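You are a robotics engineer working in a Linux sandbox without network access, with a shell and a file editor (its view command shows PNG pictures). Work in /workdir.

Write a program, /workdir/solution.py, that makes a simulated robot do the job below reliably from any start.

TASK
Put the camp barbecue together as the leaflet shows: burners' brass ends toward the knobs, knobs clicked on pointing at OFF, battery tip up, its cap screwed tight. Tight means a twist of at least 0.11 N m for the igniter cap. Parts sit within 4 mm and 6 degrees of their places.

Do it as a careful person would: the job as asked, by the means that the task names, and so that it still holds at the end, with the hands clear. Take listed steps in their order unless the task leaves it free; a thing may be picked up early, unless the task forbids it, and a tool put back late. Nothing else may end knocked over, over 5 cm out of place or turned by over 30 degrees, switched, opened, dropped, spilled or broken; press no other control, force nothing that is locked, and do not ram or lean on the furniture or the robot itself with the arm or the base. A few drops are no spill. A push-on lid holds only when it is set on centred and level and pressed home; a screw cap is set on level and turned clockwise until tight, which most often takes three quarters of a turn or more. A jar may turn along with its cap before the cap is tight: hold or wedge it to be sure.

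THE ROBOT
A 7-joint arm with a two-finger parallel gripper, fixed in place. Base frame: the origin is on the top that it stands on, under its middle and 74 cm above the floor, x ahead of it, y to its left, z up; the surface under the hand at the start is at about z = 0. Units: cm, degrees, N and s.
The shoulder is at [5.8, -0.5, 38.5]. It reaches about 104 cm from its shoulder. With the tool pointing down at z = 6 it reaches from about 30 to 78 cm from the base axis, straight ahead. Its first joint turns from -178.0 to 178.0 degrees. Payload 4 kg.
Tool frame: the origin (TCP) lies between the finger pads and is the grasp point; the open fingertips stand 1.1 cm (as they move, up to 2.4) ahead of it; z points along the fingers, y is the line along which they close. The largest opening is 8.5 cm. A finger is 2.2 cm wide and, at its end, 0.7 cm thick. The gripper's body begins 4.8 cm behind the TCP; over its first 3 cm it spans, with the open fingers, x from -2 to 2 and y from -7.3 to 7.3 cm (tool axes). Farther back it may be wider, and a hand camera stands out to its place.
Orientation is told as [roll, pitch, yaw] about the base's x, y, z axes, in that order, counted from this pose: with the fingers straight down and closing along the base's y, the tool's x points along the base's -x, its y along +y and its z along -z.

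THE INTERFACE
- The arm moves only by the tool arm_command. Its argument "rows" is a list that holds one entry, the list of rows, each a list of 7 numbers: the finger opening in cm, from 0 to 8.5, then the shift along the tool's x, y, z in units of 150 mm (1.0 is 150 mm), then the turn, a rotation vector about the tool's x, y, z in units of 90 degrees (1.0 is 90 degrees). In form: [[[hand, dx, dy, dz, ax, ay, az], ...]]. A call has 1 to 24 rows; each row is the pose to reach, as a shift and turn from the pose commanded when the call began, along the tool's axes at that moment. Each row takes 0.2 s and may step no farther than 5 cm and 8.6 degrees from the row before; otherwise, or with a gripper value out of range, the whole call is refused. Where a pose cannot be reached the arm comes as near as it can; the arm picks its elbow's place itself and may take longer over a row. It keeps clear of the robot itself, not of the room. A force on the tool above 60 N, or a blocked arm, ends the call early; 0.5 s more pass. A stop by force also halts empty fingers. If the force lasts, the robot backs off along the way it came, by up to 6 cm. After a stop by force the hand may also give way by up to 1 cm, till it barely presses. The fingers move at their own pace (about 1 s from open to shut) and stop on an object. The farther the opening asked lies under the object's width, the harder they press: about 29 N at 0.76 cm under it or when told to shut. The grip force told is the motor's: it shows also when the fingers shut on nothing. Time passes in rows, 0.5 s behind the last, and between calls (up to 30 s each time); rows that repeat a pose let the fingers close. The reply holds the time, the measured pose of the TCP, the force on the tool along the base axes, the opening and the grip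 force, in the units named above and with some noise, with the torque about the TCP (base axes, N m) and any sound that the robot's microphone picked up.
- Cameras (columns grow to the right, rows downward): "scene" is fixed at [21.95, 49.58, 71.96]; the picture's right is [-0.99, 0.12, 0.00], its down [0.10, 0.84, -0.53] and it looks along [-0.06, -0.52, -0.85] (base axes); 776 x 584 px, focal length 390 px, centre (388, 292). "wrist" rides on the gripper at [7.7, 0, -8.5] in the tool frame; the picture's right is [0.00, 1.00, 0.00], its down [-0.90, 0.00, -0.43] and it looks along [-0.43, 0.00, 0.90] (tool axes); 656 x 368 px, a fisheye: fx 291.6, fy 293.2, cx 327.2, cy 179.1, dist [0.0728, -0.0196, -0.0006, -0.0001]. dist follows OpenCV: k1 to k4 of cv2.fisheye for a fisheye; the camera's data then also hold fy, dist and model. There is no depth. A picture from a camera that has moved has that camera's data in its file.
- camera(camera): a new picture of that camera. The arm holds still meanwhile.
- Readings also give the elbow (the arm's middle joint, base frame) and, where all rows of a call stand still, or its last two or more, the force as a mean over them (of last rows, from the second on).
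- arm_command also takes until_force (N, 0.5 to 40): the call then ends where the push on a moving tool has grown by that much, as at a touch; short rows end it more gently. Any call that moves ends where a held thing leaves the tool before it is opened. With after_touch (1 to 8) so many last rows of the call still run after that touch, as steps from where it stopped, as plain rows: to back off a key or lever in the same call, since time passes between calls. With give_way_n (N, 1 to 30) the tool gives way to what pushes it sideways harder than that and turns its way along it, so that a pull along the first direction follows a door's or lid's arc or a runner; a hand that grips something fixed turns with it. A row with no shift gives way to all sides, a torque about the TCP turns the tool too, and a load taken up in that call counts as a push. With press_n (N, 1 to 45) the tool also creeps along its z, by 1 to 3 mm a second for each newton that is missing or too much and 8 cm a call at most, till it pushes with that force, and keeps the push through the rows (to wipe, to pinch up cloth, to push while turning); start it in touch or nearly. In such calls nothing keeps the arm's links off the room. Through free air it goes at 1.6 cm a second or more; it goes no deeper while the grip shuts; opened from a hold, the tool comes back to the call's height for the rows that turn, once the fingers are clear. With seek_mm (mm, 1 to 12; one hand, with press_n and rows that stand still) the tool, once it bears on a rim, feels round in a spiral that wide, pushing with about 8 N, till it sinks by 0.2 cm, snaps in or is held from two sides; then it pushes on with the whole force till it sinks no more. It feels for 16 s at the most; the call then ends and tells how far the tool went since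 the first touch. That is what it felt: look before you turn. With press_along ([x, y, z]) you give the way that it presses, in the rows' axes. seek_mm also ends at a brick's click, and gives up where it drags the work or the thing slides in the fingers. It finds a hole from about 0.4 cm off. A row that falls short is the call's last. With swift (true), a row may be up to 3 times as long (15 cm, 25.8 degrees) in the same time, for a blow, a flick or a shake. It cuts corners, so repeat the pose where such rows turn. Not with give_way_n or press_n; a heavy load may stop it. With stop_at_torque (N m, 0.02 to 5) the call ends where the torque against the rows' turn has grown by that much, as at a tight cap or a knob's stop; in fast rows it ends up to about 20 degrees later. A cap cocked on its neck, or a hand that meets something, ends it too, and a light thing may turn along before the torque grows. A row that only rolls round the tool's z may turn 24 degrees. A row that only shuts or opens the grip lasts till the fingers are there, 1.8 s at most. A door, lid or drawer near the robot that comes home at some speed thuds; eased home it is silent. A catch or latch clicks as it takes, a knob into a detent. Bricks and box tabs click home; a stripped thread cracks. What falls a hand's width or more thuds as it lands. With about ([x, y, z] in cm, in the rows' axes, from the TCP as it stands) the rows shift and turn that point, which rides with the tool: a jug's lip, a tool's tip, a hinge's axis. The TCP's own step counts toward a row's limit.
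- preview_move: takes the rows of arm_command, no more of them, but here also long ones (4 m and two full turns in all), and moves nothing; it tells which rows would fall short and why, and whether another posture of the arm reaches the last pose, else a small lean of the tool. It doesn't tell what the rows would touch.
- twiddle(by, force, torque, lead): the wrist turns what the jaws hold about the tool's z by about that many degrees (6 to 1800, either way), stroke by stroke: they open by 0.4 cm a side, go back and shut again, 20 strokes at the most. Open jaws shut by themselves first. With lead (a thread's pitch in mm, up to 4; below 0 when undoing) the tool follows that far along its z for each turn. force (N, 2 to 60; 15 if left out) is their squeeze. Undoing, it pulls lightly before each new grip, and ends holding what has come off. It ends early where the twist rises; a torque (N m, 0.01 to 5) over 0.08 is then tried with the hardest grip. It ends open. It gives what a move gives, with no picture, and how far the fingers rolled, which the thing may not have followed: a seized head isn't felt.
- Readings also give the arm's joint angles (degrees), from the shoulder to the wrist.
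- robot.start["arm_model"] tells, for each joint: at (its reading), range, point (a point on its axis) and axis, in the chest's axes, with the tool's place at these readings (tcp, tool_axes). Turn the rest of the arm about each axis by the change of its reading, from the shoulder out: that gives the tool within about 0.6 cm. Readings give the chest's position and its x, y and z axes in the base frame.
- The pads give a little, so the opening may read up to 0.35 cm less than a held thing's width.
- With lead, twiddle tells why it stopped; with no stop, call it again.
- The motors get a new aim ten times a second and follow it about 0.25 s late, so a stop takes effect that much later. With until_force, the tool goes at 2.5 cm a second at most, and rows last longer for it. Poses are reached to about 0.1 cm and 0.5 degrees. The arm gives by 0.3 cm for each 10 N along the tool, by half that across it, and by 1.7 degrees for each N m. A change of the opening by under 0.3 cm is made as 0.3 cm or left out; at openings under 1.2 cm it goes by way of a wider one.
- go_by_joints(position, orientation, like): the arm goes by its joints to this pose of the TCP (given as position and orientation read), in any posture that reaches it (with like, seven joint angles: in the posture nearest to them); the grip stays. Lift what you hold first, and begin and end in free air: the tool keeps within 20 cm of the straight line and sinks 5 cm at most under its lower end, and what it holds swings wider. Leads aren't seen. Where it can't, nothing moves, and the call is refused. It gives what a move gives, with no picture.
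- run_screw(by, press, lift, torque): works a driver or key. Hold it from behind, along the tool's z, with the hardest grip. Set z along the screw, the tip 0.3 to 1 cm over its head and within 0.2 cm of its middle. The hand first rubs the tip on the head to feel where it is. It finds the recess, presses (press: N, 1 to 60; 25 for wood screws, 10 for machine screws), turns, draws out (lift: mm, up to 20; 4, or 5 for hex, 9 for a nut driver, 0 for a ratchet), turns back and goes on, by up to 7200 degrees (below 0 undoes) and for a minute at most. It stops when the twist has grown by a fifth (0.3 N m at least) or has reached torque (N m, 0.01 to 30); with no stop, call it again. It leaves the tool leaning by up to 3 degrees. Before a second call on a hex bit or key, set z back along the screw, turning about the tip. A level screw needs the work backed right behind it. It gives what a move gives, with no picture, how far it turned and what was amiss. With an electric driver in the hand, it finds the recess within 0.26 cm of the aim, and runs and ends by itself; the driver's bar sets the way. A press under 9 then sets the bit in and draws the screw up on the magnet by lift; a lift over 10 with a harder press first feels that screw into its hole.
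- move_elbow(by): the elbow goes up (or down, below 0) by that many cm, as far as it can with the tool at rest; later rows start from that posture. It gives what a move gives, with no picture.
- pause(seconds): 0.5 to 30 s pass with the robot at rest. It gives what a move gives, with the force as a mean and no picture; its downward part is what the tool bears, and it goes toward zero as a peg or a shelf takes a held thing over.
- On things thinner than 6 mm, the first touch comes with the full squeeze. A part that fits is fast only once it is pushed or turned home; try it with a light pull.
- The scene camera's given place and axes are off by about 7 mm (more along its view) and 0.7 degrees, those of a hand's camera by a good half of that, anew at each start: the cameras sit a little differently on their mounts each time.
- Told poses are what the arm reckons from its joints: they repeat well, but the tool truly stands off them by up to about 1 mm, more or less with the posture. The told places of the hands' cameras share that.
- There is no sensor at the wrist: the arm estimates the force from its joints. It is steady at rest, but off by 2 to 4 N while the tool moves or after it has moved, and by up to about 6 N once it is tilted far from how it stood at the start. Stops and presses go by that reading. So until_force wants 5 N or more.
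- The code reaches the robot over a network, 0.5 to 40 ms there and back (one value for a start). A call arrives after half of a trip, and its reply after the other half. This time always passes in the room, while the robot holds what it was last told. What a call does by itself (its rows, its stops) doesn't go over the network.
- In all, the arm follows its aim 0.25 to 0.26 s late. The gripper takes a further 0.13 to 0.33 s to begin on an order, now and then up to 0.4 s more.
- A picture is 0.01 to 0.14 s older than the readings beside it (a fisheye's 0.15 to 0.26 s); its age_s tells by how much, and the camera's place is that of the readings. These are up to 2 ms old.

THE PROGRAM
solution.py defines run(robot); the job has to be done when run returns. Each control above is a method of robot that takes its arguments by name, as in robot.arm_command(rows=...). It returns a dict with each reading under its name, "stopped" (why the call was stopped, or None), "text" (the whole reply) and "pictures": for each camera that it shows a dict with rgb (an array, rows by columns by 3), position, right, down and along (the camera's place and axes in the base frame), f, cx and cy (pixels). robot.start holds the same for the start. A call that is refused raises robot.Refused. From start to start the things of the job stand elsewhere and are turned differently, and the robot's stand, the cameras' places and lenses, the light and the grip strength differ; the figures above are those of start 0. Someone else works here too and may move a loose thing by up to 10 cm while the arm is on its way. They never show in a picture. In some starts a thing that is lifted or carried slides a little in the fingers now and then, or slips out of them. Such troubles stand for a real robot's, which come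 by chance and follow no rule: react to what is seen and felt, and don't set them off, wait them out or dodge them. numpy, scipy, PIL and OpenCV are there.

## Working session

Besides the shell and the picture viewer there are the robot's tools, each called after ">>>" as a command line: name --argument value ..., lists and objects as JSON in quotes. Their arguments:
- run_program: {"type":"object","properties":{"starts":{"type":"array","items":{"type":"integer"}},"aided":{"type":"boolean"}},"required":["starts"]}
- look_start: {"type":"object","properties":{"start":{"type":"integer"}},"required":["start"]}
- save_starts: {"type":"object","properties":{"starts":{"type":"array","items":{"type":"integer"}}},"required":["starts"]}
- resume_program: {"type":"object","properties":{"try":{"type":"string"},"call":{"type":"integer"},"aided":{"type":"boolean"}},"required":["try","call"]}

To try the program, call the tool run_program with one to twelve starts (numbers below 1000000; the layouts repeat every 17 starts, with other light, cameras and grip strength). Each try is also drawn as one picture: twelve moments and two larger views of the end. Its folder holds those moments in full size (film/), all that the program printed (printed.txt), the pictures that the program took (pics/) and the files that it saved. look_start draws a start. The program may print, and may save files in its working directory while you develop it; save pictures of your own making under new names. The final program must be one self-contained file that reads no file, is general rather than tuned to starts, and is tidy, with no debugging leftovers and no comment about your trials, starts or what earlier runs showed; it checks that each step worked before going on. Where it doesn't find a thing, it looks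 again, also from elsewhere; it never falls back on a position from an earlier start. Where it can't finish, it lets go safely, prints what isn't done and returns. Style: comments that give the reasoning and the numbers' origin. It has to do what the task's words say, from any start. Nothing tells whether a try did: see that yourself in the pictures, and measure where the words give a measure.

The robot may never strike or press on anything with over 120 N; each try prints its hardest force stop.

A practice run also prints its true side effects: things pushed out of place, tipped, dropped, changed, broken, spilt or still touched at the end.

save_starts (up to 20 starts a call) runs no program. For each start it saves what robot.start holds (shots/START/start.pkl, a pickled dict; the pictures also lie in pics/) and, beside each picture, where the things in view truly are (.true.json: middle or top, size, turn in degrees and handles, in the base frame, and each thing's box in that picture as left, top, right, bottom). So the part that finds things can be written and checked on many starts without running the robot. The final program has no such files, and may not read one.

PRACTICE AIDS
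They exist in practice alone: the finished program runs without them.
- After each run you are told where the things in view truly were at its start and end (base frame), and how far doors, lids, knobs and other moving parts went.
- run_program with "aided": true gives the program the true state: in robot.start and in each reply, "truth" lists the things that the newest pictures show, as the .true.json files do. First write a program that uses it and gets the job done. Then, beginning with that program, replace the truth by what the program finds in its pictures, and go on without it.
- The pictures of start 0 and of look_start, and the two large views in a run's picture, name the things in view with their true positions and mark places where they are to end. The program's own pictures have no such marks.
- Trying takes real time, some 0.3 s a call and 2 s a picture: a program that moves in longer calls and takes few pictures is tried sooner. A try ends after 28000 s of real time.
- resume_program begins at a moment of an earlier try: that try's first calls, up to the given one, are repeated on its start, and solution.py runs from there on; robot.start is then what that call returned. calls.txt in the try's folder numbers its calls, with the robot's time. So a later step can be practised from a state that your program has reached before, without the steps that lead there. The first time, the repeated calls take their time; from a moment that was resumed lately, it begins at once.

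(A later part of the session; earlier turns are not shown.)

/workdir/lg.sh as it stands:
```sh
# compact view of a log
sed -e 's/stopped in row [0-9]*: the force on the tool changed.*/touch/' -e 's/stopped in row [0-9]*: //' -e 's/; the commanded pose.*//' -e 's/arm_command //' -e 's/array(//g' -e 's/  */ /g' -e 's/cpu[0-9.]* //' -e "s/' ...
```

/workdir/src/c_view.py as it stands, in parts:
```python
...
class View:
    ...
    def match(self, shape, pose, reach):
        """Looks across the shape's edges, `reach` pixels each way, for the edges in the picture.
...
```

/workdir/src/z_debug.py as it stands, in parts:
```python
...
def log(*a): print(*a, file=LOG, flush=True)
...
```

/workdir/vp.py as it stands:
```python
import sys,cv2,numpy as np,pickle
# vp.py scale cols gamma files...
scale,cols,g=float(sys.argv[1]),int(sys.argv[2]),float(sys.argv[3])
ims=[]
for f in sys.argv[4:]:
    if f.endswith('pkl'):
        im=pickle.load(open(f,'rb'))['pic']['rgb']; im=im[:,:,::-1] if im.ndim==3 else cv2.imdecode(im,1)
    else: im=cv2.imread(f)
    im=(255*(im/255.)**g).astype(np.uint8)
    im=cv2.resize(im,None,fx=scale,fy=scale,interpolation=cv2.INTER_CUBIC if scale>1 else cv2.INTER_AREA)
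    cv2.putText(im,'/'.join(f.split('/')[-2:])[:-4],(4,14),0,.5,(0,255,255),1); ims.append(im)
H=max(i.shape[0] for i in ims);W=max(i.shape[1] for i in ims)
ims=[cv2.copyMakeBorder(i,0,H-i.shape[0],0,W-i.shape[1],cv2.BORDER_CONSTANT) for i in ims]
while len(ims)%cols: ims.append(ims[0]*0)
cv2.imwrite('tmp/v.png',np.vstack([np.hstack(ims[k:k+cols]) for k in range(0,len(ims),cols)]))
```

View /workdir/tmp/v.png

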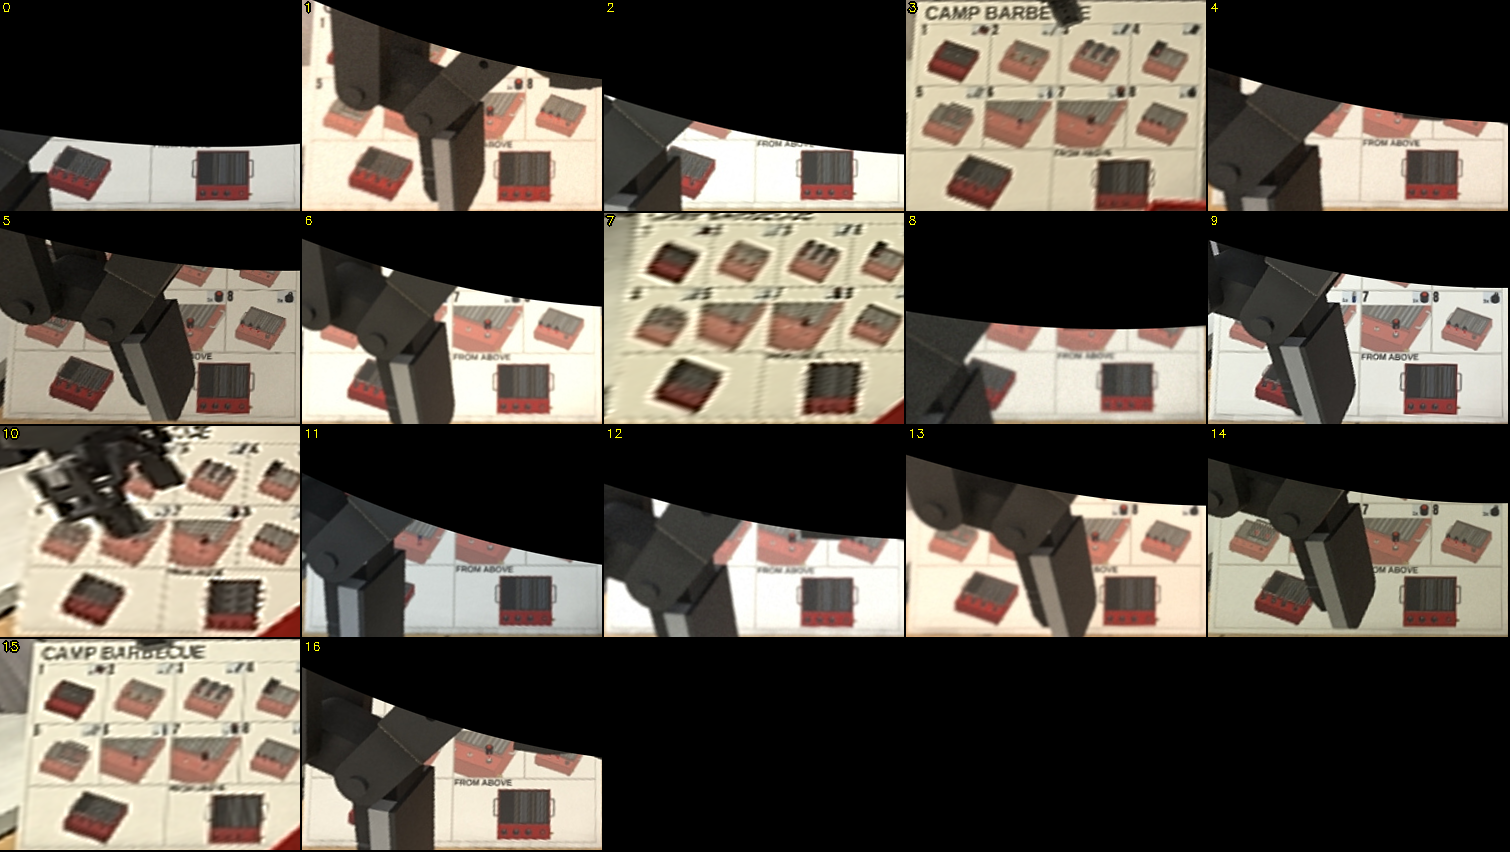

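```bash
cd /workdir; python vp.py .75 3 .8 $(ls runs/021_start2/*check* | sed -n '1p;3p;4p;6p;7p;8p;9p;10p;11p;14p') runs/021_start1/v060* runs/021_start14/v111*; grep -h -B1 'fit check_seat' runs/021_start{2,14,13}/log.txt | grep -v '^--' | paste - - | sed 's/  */ /g' | cut -c1-150
```

```text
 truth v14 burner tube [ 0.01 0.03 0. -0.34] tilt 0	 fit check_seat [ 0.03 0.09 0.04 -0.17 0.09 -0.43] 0.58
 truth v18 burner tube [-0. -0.06 0. -0.34] tilt 0	 fit check_seat [-0.02 -0. 0. 0.03 -0.04 -0.45] 0.59
 truth v22 burner tube [-0.02 -0.01 0. -0.34] tilt 0	 fit check_seat [ 0.03 0.03 0.05 -0.2 0.11 -0.38] 0.52
 truth v26 flame guard [-0.06 -0.04 0. -0.34] tilt 0	 fit check_seat [-0.04 -0.02 0.03 0.02 -0.04 0.12] 0.13
 truth v30 flame guard [-0.08 0.01 0. 0.66] tilt 0	 fit check_seat [-0.02 -0. 0.05 -0.04 0.02 0.13] 0.12
 truth v45 flame guard [0.16 0.12 0. 0. ] tilt 0	 fit check_seat [ 0.13 0.12 0.03 -0.04 -0.05 -0.2 ] 0.12
 truth v49 griddle plate [ -0.11 0.11 0. -180. ] tilt 0	 fit check_seat [-0.04 0.12 0.01 -0.1 0.07 -0.51] 0.35
 truth v59 grill grate [-0.03 -0.2 0. 0. ] tilt 0	 fit check_seat [ 0.01 -0.16 0.01 0.17 0.11 -0.29] 0.17
 truth v69 grill grate [ 0.05 -0.1 0. 0. ] tilt 0	 fit check_seat [ 0.02 -0.06 0.02 0.13 0.08 -0.06] 0.18
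 truth v73 igniter battery [ 0.09 0.12 0. 125. ] tilt 0	 fit check_seat [-0.06 0.46 -0.01 -0.61 -0.09 0. ] 0.39
 truth v77 igniter cap [ 0.03 0.05 -0.6 -72. ] tilt 0	 fit check_seat [-0.16 0.22 -0.09 -0.11 -0.15 -0.02] 0.68
 truth v81 gas knob [ 0.1 -0.04 0. 0. ] tilt 0	 fit check_seat [ 0.03 -0.03 0.02 0.25 0.14 0.04] 0.6
 truth v85 gas knob [ 0.04 -0.03 0. 0. ] tilt 0	 fit check_seat [ 0.11 0.02 0.07 -0.15 0.07 -0.06] 0.61
 truth v89 gas knob [ 0.12 -0.01 0. 0. ] tilt 0	 fit check_seat [ 0.09 0.03 0.06 -0.18 0.03 -0.22] 0.58
 truth v14 burner tube [ 0.13 0.01 0. -0.45] tilt 0	 fit check_seat [-0. -0.01 0.02 -0.08 -0.02 -0.18] 0.6
 truth v18 burner tube [0.11 0.02 0. 0.55] tilt 0	 fit check_seat [-0.01 0.02 0.03 -0.13 0.04 0.43] 0.58
 truth v22 burner tube [ 0.02 -0.03 0. -0.45] tilt 0	 fit check_seat [-0.06 0.02 0.02 -0.13 0.12 -0.52] 0.49
 truth v26 flame guard [ 0.06 0.08 0. -0.45] tilt 0	 fit check_seat [-0.03 0.1 0.02 -0. 0.08 -0.25] 0.14
 truth v30 flame guard [ 0.04 0.09 0. -0.45] tilt 0	 fit check_seat [-0.01 0.09 0.01 0.04 0.11 -0.24] 0.13
 truth v82 flame guard [ 0.08 -0.03 0. -0.14] tilt 0	 fit check_seat [-0.07 0.01 -0. -0.13 -0.03 -0.38] 0.11
 truth v86 griddle plate [ -0.05 -0.09 0. -179.14] tilt 0	 fit check_seat [-0.14 -0.01 -0.01 -0.3 0.3 0.23] 0.34
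 truth v90 grill grate [ 0.24 -0.1 0. 0.86] tilt 0	 fit check_seat [ 0.11 0. 0.01 -0.13 0.15 0.15] 0.2
 truth v100 grill grate [ 0.02 0.11 0. -0.14] tilt 0	 fit check_seat [-0.08 0.11 -0.03 0.02 -0.08 -0.28] 0.23
 truth v104 igniter battery [ 0.1 0.02 0. 33.86] tilt 0	 fit check_seat [ 0.03 -0.02 0. 0.05 0.05 -0.01] 0.55
 truth v108 igniter cap [ 0.17 0.1 -0.6 42.86] tilt 0	 fit check_seat [-0.12 0.27 -0.1 -0.29 0.02 0.06] 0.72
 truth v112 gas knob [ 0.18 -0.07 0. -0.14] tilt 0	 fit check_seat [ 0.04 -0.05 0.03 0.29 0.23 -0.22] 0.59
 truth v116 gas knob [ 0.19 0.02 0. -0.14] tilt 0	 fit check_seat [ 0.06 -0.03 0.02 0.37 0.2 -0.03] 0.6
 truth v14 burner tube [-0.02 0.02 0. -0.31] tilt 0	 fit check_seat [ 0.02 0.02 0.08 -0.04 -0.38 0.38] 0.56
 truth v18 burner tube [-0.04 -0.08 0. -0.31] tilt 0	 fit check_seat [ 0.05 -0.07 0.07 -0.09 -0.1 0.05] 0.54
```

View /workdir/tmp/v.png

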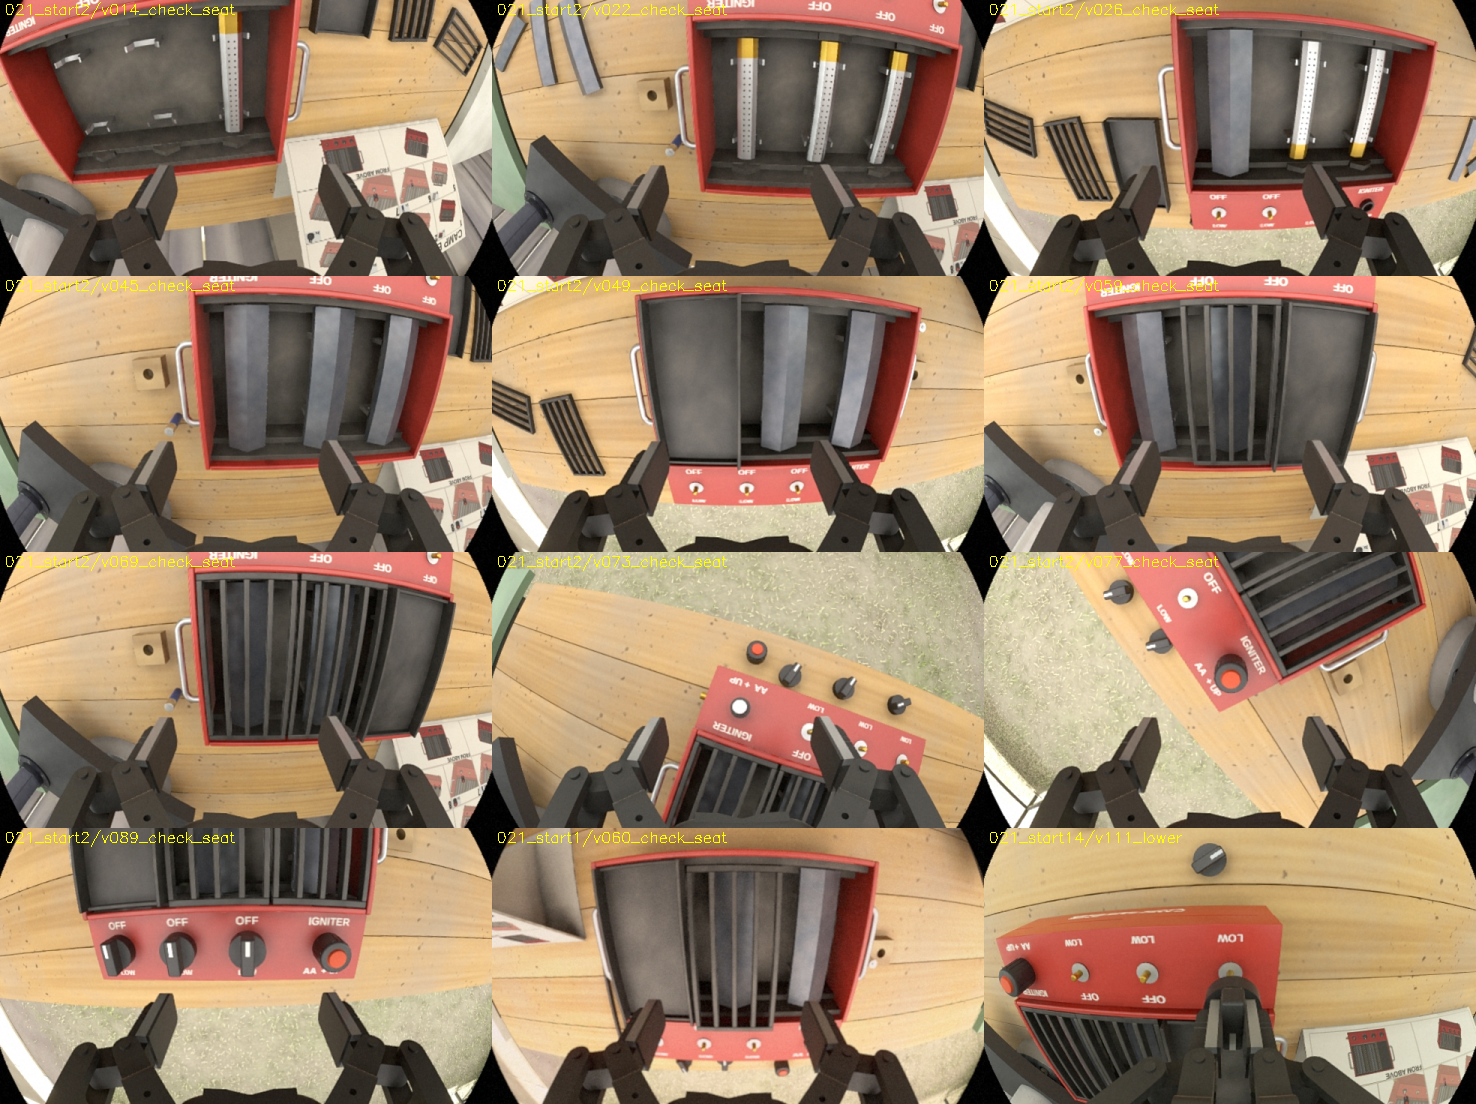

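```bash
cd /workdir; grep -E 'settle|descend' runs/021_start2/err.txt | sed -n '1,14p;100,135p' | sed 's/  */ /g' | cut -c1-150
```

```text
41 follow settle [ 0. -0. 0.] err [ 0.01 -0.03 -0.07] [ 0.1 -0.1 -0.2] [32 54 -1 95 8 45 12] 62.3 
42 rest settle [0. 0. 0.] err [ 0.01 -0.04 -0.08] [ 0. -0. -0.2] [32 54 -1 95 8 45 12] 63.4 
43 follow settle [-0. 0. 0.1] err [-0.03 0.02 -0.05] [ 0. -0. 0.2] [32 54 -1 95 8 45 13] 64.1 
44 rest settle [0. 0. 0.] err [-0.02 0.01 -0.06] [ 0. -0. 0.2] [32 54 -1 95 8 45 13] 65.1 
45 follow descend [-0.6 -0.7 -3.5] err [-0.06 0.01 -0.11] [-0. 0. 0.3] [32 58 0 97 8 40 12] 67.4 
46 follow descend [-0. -0. 0.] err [-0.03 0.03 -0.07] [-0. 0. 0.3] [32 58 0 97 8 40 12] 68.2 
56 follow settle [-0. -0. -1.7] err [ 0. 0.01 -0.01] [-0.3 -0.1 0.3] [ 1 45 9 98 17 42 35] 80.0 
57 rest settle [0. 0. 0.] err [-0.01 0.01 -0.02] [-0.3 -0.1 0.3] [ 1 45 9 98 17 42 35] 81.0 
58 follow descend [ 0. 0. -5.4] err [ 0.03 0.01 -0.02] [-0.3 -0.1 0.3] [ 1 51 9 98 18 36 32] 83.8 
59 follow descend [ 0. -0. -1.3] err [0. 0. 0.] [-0. 0. 0.] [ 1 52 9 99 18 34 32] 86.3 T
71 follow settle [0. 0. 0.] err [0.23 0.1 0.1 ] [ 0. 0.4 -0.2] [ 32 46 -2 118 5 16 5] 101.9 
72 rest settle [0. 0. 0.] err [0.23 0.1 0.09] [-0.1 0.5 -0.2] [ 32 46 -2 118 5 16 5] 102.9 
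73 follow settle [-0.2 -0.1 -0.1] err [0.24 0.14 0.08] [ 0.1 0.5 -0.4] [ 33 46 -2 119 5 14 5] 103.7 
74 rest settle [0. 0. 0.] err [0.24 0.13 0.09] [ 0.1 0.5 -0.4] [ 33 46 -2 119 5 14 5] 104.7 
420 follow settle [-0. -0.1 0.2] err [ 0. 0.07 -0.06] [ 0. 0.1 -0.1] [-30 78 -22 34 24 70 138] 633.9 
421 rest settle [0. 0. 0.] err [ 0. 0.09 -0.08] [ 0.1 0.2 -0.1] [-30 78 -22 34 24 70 138] 635.0 
422 follow descend [ 0. 0.1 -3.7] err [0.07 0.02 0.18] [ 0.2 -0.3 0.1] [-30 81 -22 34 24 68 138] 637.2 
423 follow descend [0. 0. 0.] err [0.07 0.02 0.18] [ 0.2 -0.3 0.1] [-30 81 -22 34 24 68 138] 638.0 
433 follow settle [ 0. -0. -1.7] err [ 0. 0.01 -0.02] [ 0.1 0.2 -0.1] [ -4 32 -4 126 6 22 38] 652.0 
434 rest settle [0. 0. 0.] err [ 0. 0.02 -0.03] [ 0.1 0.2 -0.1] [ -4 32 -4 126 6 22 38] 653.0 
435 follow descend [-0. 0. -0.6] err [ 0.02 0. -0.03] [ 0.1 0.2 -0.1] [ -4 33 -4 126 6 21 38] 653.9 
436 follow descend [ 0.1 0.1 -1.6] err [0. 0. 0.] [ 0. -0. -0.] [ -3 36 -3 127 6 17 38] 656.6 T
450 follow settle [ 0. -0. 0.] err [-0.11 -0.03 0.1 ] [-0. 0.1 0.2] [ 68 53 23 133 16 24 -152] 678.5 
451 rest settle [0. 0. 0.] err [-0.11 -0.03 0.1 ] [-0. 0.1 0.2] [ 68 53 23 133 16 24 -152] 679.5 
452 follow settle [ 0.1 0. -0.1] err [-0.12 -0.04 0.1 ] [-0. 0.2 0.3] [ 68 54 23 133 16 24 -152] 680.3 
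453 rest settle [0. 0. 0.] err [-0.12 -0.03 0.1 ] [-0. 0.2 0.4] [ 68 53 23 133 16 24 -152] 681.3 
454 follow descend [-0. -2.1 -2.7] err [-0.09 -0.06 0.03] [-0. 0.1 0.2] [ 66 60 24 135 17 16 -152] 683.3 
455 follow descend [-0. -0. 0.] err [-0.1 -0.08 0.05] [-0. 0.1 0.2] [ 66 60 24 135 17 16 -152] 684.0 
468 follow settle [ 0. -0. -1.7] err [-0.07 -0.01 -0.01] [-0. 0.2 0.1] [-35 41 -30 126 -67 18 140] 707.4 
469 rest settle [0. 0. 0.] err [-0.08 -0. 0.01] [-0. 0.2 0.1] [-35 41 -30 126 -67 18 140] 708.4 
470 follow settle [ 0.1 0. -0. ] err [-0.04 0.02 -0. ] [-0.1 0.4 0.2] [-34 41 -30 126 -66 18 140] 709.2 
471 rest settle [0. 0. 0.] err [-0.05 0.01 -0. ] [-0. 0.4 0.2] [-34 41 -30 126 -66 18 140] 710.2 
472 follow descend [-0.1 -0. -3. ] err [-0.04 -0.01 -0.01] [-0. 0.2 0.1] [-38 49 -35 126 -74 11 151] 712.0 
473 follow descend [-0. -0. -1.3] err [0. 0. 0.] [ 0. -0. -0.] [-42 54 -41 126 -70 4 150] 714.4 T
486 follow settle [-0. -0. -0.] err [-0.07 -0. -0.04] [0.2 0.1 0. ] [ 31 54 20 93 -28 38 17] 731.3 
487 rest settle [0. 0. 0.] err [-0.07 -0.01 -0.04] [0.2 0.1 0. ] [ 31 54 20 93 -28 38 17] 732.3 
488 follow settle [0.1 0. 0. ] err [-0.09 0.03 -0.05] [-0.1 0.2 0. ] [ 31 54 21 93 -28 38 16] 733.0 
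489 rest settle [0. 0. 0.] err [-0.04 0.01 -0.05] [-0.1 0.2 0. ] [ 31 55 21 93 -28 38 16] 734.1 
490 follow descend [-0.1 -0. -3.5] err [-0. 0.01 0.01] [0.2 0.1 0. ] [ 30 58 18 92 -29 34 18] 736.2 
491 follow descend [-0. 0. 0.] err [-0. 0.02 0.04] [0.2 0.1 0. ] [ 30 58 18 92 -29 34 18] 737.0 
501 follow settle [-0. -0. -1.] err [ 0. -0.04 -0.04] [0.2 0.3 0.2] [ 24 38 16 108 -17 36 47] 746.7 
502 rest settle [0. 0. 0.] err [ 0.01 -0.03 -0. ] [0.2 0.3 0.2] [ 24 38 16 108 -17 36 47] 747.8 
503 follow descend [-0. 0. -1.8] err [0. 0. 0.] [0. 0. 0.] [ 23 40 15 109 -18 34 47] 750.4 T
517 follow settle [ 0. -0. 0.] err [-0.05 -0.09 0.02] [ 0.1 -0.1 -0.1] [ 2 69 12 51 -13 61 -10] 855.7 
518 rest settle [0. 0. 0.] err [-0.05 -0.09 0.01] [ 0.1 -0.1 -0.2] [ 2 69 12 51 -13 61 -10] 856.8 
519 follow settle [ 0. 0.1 -0. ] err [-0.02 -0.06 0.03] [ 0.1 -0.3 -0.3] [ 2 69 12 51 -13 61 -10] 857.5 
520 rest settle [0. 0. 0.] err [-0.03 -0.07 0.02] [ 0.1 -0.3 -0.4] [ 2 69 12 51 -13 61 -10] 858.6 
521 follow descend [-0. -0.1 -3.5] err [-0.04 -0.06 0. ] [ 0.1 -0.1 -0.2] [ 2 72 12 51 -13 58 -10] 860.5 
522 follow descend [-0. 0. 0.] err [-0.02 -0.07 0.05] [ 0.1 -0.1 -0.2] [ 2 72 12 51 -13 58 -10] 861.2 
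532 follow settle [ 0. 0. -1.7] err [-0.05 -0.08 -0.02] [ 0.1 0.1 -0.1] [-7 50 -2 78 1 52 48] 872.0 
```

```bash
cd /workdir; python - <<'E'
import re,glob,numpy as np
np.set_printoptions(precision=2,suppress=True)
rows=[]
for f in glob.glob('runs/021*/err.txt'):
    L=open(f).read().split('\n')
    P=[]
    for l in L:
        m=re.match(r'(\d+) (\w+) (\S+) \[(.*?)\] err \[(.*?)\] \[(.*?)\] \[(.*?)\] (\S+) ?(T?)',l)
        if m: P.append((m[2],m[3],*[np.array(m[k].split(),float) for k in (4,5,6,7)],m[9],f[9:-8],m[1]))
    for i,p in enumerate(P):
        if p[:2]==('grip','take') and P[i-1][1]=='descend':
            j=max(k for k in range(i) if P[k][:2]==('rest','settle'))
            rows.append((np.linalg.norm(p[3]),p[7],p[8],P[j][3],P[i-1][3],p[3],p[4],p[5]))
rows.sort(key=lambda r:-r[0]); print(len(rows),np.percentile([r[0] for r in rows],[50,75,90]))
for r in rows[:14]: print(*r[1:])
E
```

```text
63 [0.1  0.13 0.2 ]
start5 77 [-0.23 -0.05 -0.1 ] [-0.26 -0.09 -0.1 ] [-0.26 -0.09 -0.09] [-0.1 -0.3  0.5] [ 51.  51.   0. 130.   5.  -1.  -6.]
start13 76 [0.15 0.05 0.22] [0.15 0.09 0.21] [0.15 0.09 0.2 ] [ 0.1 -0.1 -0.1] [ 48.  51.  -5. 134. -37.  -6.  34.]
start2 298 [-0.16 -0.19  0.1 ] [-0.11 -0.17  0.09] [-0.12 -0.16  0.1 ] [-0.1  0.1 -0. ] [-16.  81.  -1.  29.   1.  70.  57.]
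start2 77 [0.24 0.13 0.09] [0.17 0.09 0.09] [0.17 0.09 0.1 ] [ 0.   0.4 -0.2] [ 33.  52.  -2. 118.   5.  11.   5.]
start5 168 [0.06 0.12 0.14] [0.05 0.12 0.14] [0.06 0.13 0.15] [ 0.1  0.2 -0.1] [ 85.  55.  -9. 104.  20.  22. -40.]
start4 172 [-0.14 -0.07  0.04] [-0.18 -0.08  0.14] [-0.15 -0.06  0.13] [0.1 0.1 0.2] [ 68.  56.  -5. 102.  11.  23. -33.]
start14 524 [-0.02  0.14 -0.24] [0.03 0.1  0.04] [ 0.02  0.19 -0.07] [-0.1 -0.1  0.1] [-30.  80. -26.  38.  28.  66.  64.]
start14 751 [-0.09 -0.   -1.1 ] [0. 0. 0.] [0.08 0.05 0.17] [ 0.1 -0.   0. ] [  3.  58.   6.  92. -10.  30.  78.]
start4 329 [-0.14  0.04 -0.  ] [-0.14 -0.01  0.03] [-0.17 -0.02 -0.09] [-0.2  0.2  0. ] [ -12.   76.   14.   45.  -15.   61. -133.]
start2 263 [-0.15  0.1  -0.13] [-0.13  0.02 -0.15] [-0.13  0.02 -0.13] [-0.1 -0.1  0. ] [ 80.  57.  18. 102. -35.  27. -55.]
start2 424 [ 0.    0.09 -0.08] [0.07 0.02 0.18] [ 0.08 -0.    0.15] [-0.2 -0.   0.2] [-30.  81. -22.  33.  24.  68. 138.]
start1 291 [-0.04 -0.09  0.07] [-0.02 -0.05  0.14] [-0.04 -0.04  0.15] [-0.4  0.  -0.1] [-12.  83.  16.  26. -24.  69.  67.]
start14 142 [ 0.16  0.08 -0.02] [0.08 0.08 0.05] [0.1  0.12 0.01] [-0.2  0.1 -0.2] [ 44.  57. -29. 130.  96.  24.  68.]
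start14 718 [ 0.15 -0.03 -1.  ] [0. 0. 0.] [-0.05  0.1   0.08] [-0.1  0.1 -0.1] [ 27.  56.  14.  98. -25.  30. -39.]
```

```bash
cd /workdir; python - <<'E'
import re,glob,collections
D=collections.defaultdict(list)
for f in glob.glob('runs/02[01]*/log.txt'):
    cur=None;R=[]
    for l in open(f):
        if 'plan #' in l and "('" in l: kind=l.split("('")[1].split("'")[0]
        if 'track_barbecue' in l: R=[];cur=1
        if 'descend #' in l and cur: R.append(l.split()[4])
        if cur and ('install #' in l or 'SETBACK' in l): D[kind].append(('!' if 'SETB' in l else '')+'>'.join(R)); cur=None
for k,v in D.items(): print(k,*v)
E
sh lg.sh runs/021_start14 | sed -n '/===== 13/,$p' | head -50
```

```text
burner 0.21 0.06 0.16 0.13 0.08 0.21 0.15 0.11 0.16 0.19 0.08 0.13 0.18 0.07 0.15 0.07 0.11 0.18 0.06 0.16 0.14 0.03 0.14
flame guard 0.07 0.04 0.26 -0.01 0.02 ! -0.02 0.02 0.05 0.05 0.04 0.02 0.0 0.02 1.25>-0.1 0.27 0.02 !1.25>0.65 0.09 -0.0 -0.0 0.0
griddle -0.08 -0.15 -0.11 0.64 0.39 -0.08
grate -0.02 0.42 0.44 0.01 -0.06 0.65>0.38 -0.05 0.03 -0.01 -0.02 -0.05
battery 0.38 0.24 0.96 0.91
igniter cap -0.04 -0.06 -0.08 -0.07
knob 0.08 0.14 !0.98>1.03>1.02>1.02>1.02>1.02>1.02>1.03>1.03>1.02>1.03 !1.0>1.07>1.07>1.06>1.07>1.05>1.07>1.07>1.05>1.05>1.05 !0.95>0.99>1.01>1.01>1.01>0.99>0.99>1.0>0.99>1.0>0.99 !0.97>1.08>1.05>1.07>1.06>1.06>1.08>1.07>1.04>1.08>1.06 0.08 0.33 0.04 1.01>0.13 0.13 -0.13 0.04 0.02 0.01
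 install #738 t1183 ===== 13
 plan #738 t1183 ('knob', [ -8.3, -21.3, 121.5]), 'w1.2 at[0. 0.6] yaw90 tilt24', [ 2.5, -13. , 9.8, 0. , 0. , 0. ]))
 fit recognise [0.08 0.16 8.16] 0.6
 plan #743 t1191 ('knob', [ -8.3, -21.3, 115.9]), 'w3.38 at[0. 0.] yaw-0 tilt0', [ 2.5, -13. , 9.8, 0. , 0. , 0. ]))
 750 {uf: 7} [57.36, 0.08, 2.21] 4.64 touch
 descend #750 t1203 -0.33 [-1.5, 0.2, 0.9]
 truth v118 gas knob [ 0.07 -0.05 0.02] tilt 0
 fit measure_held [ 0. 0. 0.05 -0. -0. -0. ] 0.33
 take #755 t1208 3.48 25.7
 truth v119 gas knob [-0.02 0.02 -0.06] tilt 0
 fit measure_held [-0. 0. 0.01 -0. -0.01 -0. ] 0.29
 fit track_barbecue [0.03 0.07 0. ] 0.45
 764 {uf: 6} [43.98, 2.17, 13.22] 3.48 touch
 765 {uf: 6} [43.98, 2.17, 13.22] 3.48 touch
 descend #765 t1221 0.98 [1.0, -0.5, -1.0]
 767 {uf: 6} [43.78, 1.93, 13.27] 3.48 touch
 768 {uf: 6} [43.77, 1.94, 13.27] 3.48 touch
 descend #768 t1225 1.03 [0.6, 0.1, 0.1]
 770 {uf: 6} [44.19, 2.32, 13.26] 3.48 touch
 771 {uf: 6} [44.17, 2.33, 13.26] 3.48 touch
 descend #771 t1229 1.02 [1.2, 0.0, -1.4]
 773 {uf: 6} [43.75, 2.27, 13.26] 3.48 touch
 774 {uf: 6} [43.74, 2.27, 13.26] 3.48 touch
 descend #774 t1232 1.02 [-0.2, 0.1, 0.7]
 776 {uf: 6} [44.17, 1.93, 13.26] 3.48 touch
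 777 {uf: 6} [44.16, 1.95, 13.26] 3.48 touch
 descend #777 t1236 1.02 [0.6, 0.1, -0.4]
 779 {uf: 6} [43.53, 1.8, 13.26] 3.48 touch
 780 {uf: 6} [43.53, 1.81, 13.26] 3.48 touch
 descend #780 t1240 1.02 [0.6, 0.3, -0.9]
 782 {uf: 6} [44.31, 2.49, 13.26] 3.48 touch
 783 {uf: 6} [44.3, 2.48, 13.26] 3.48 touch
 descend #783 t1245 1.02 [0.3, 0.6, -0.3]
 785 {uf: 6} [43.58, 2.09, 13.27] 3.48 touch
 786 {uf: 6} [43.58, 2.1, 13.27] 3.48 touch
 descend #786 t1248 1.03 [0.4, -0.4, -1.3]
 788 {uf: 6} [43.94, 2.48, 13.27] 3.48 touch
 789 {uf: 6} [43.95, 2.48, 13.27] 3.48 touch
 descend #789 t1252 1.03 [0.2, -0.6, -0.6]
 791 {uf: 6} [43.95, 1.81, 13.26] 3.48 touch
 792 {uf: 6} [43.95, 1.82, 13.26] 3.48 touch
 descend #792 t1256 1.02 [-0.5, 0.9, -0.9]
 794 {uf: 6} [44.3, 2.09, 13.27] 3.48 touch
 795 {uf: 6} [44.3, 2.08, 13.27] 3.48 touch
 descend #795 t1260 1.03 [0.7, -0.8, -0.3]
!! SETBACK install 795 the knob does not go into its seat [44.3 2.08 13.27] 3.48
 799 {uf: 6} [57.48, 0.19, 2.41] 3.48 touch
 descend #799 t1270 -0.03 [0.5, -0.3, -0.4]
 withdraw #802 t1274 cpu0.3
 fit measure_barbecue [ 0.07 0.38 -0.43 0.14 0.08 -0.01 0.12 -0.3 0.57] 0.47
```

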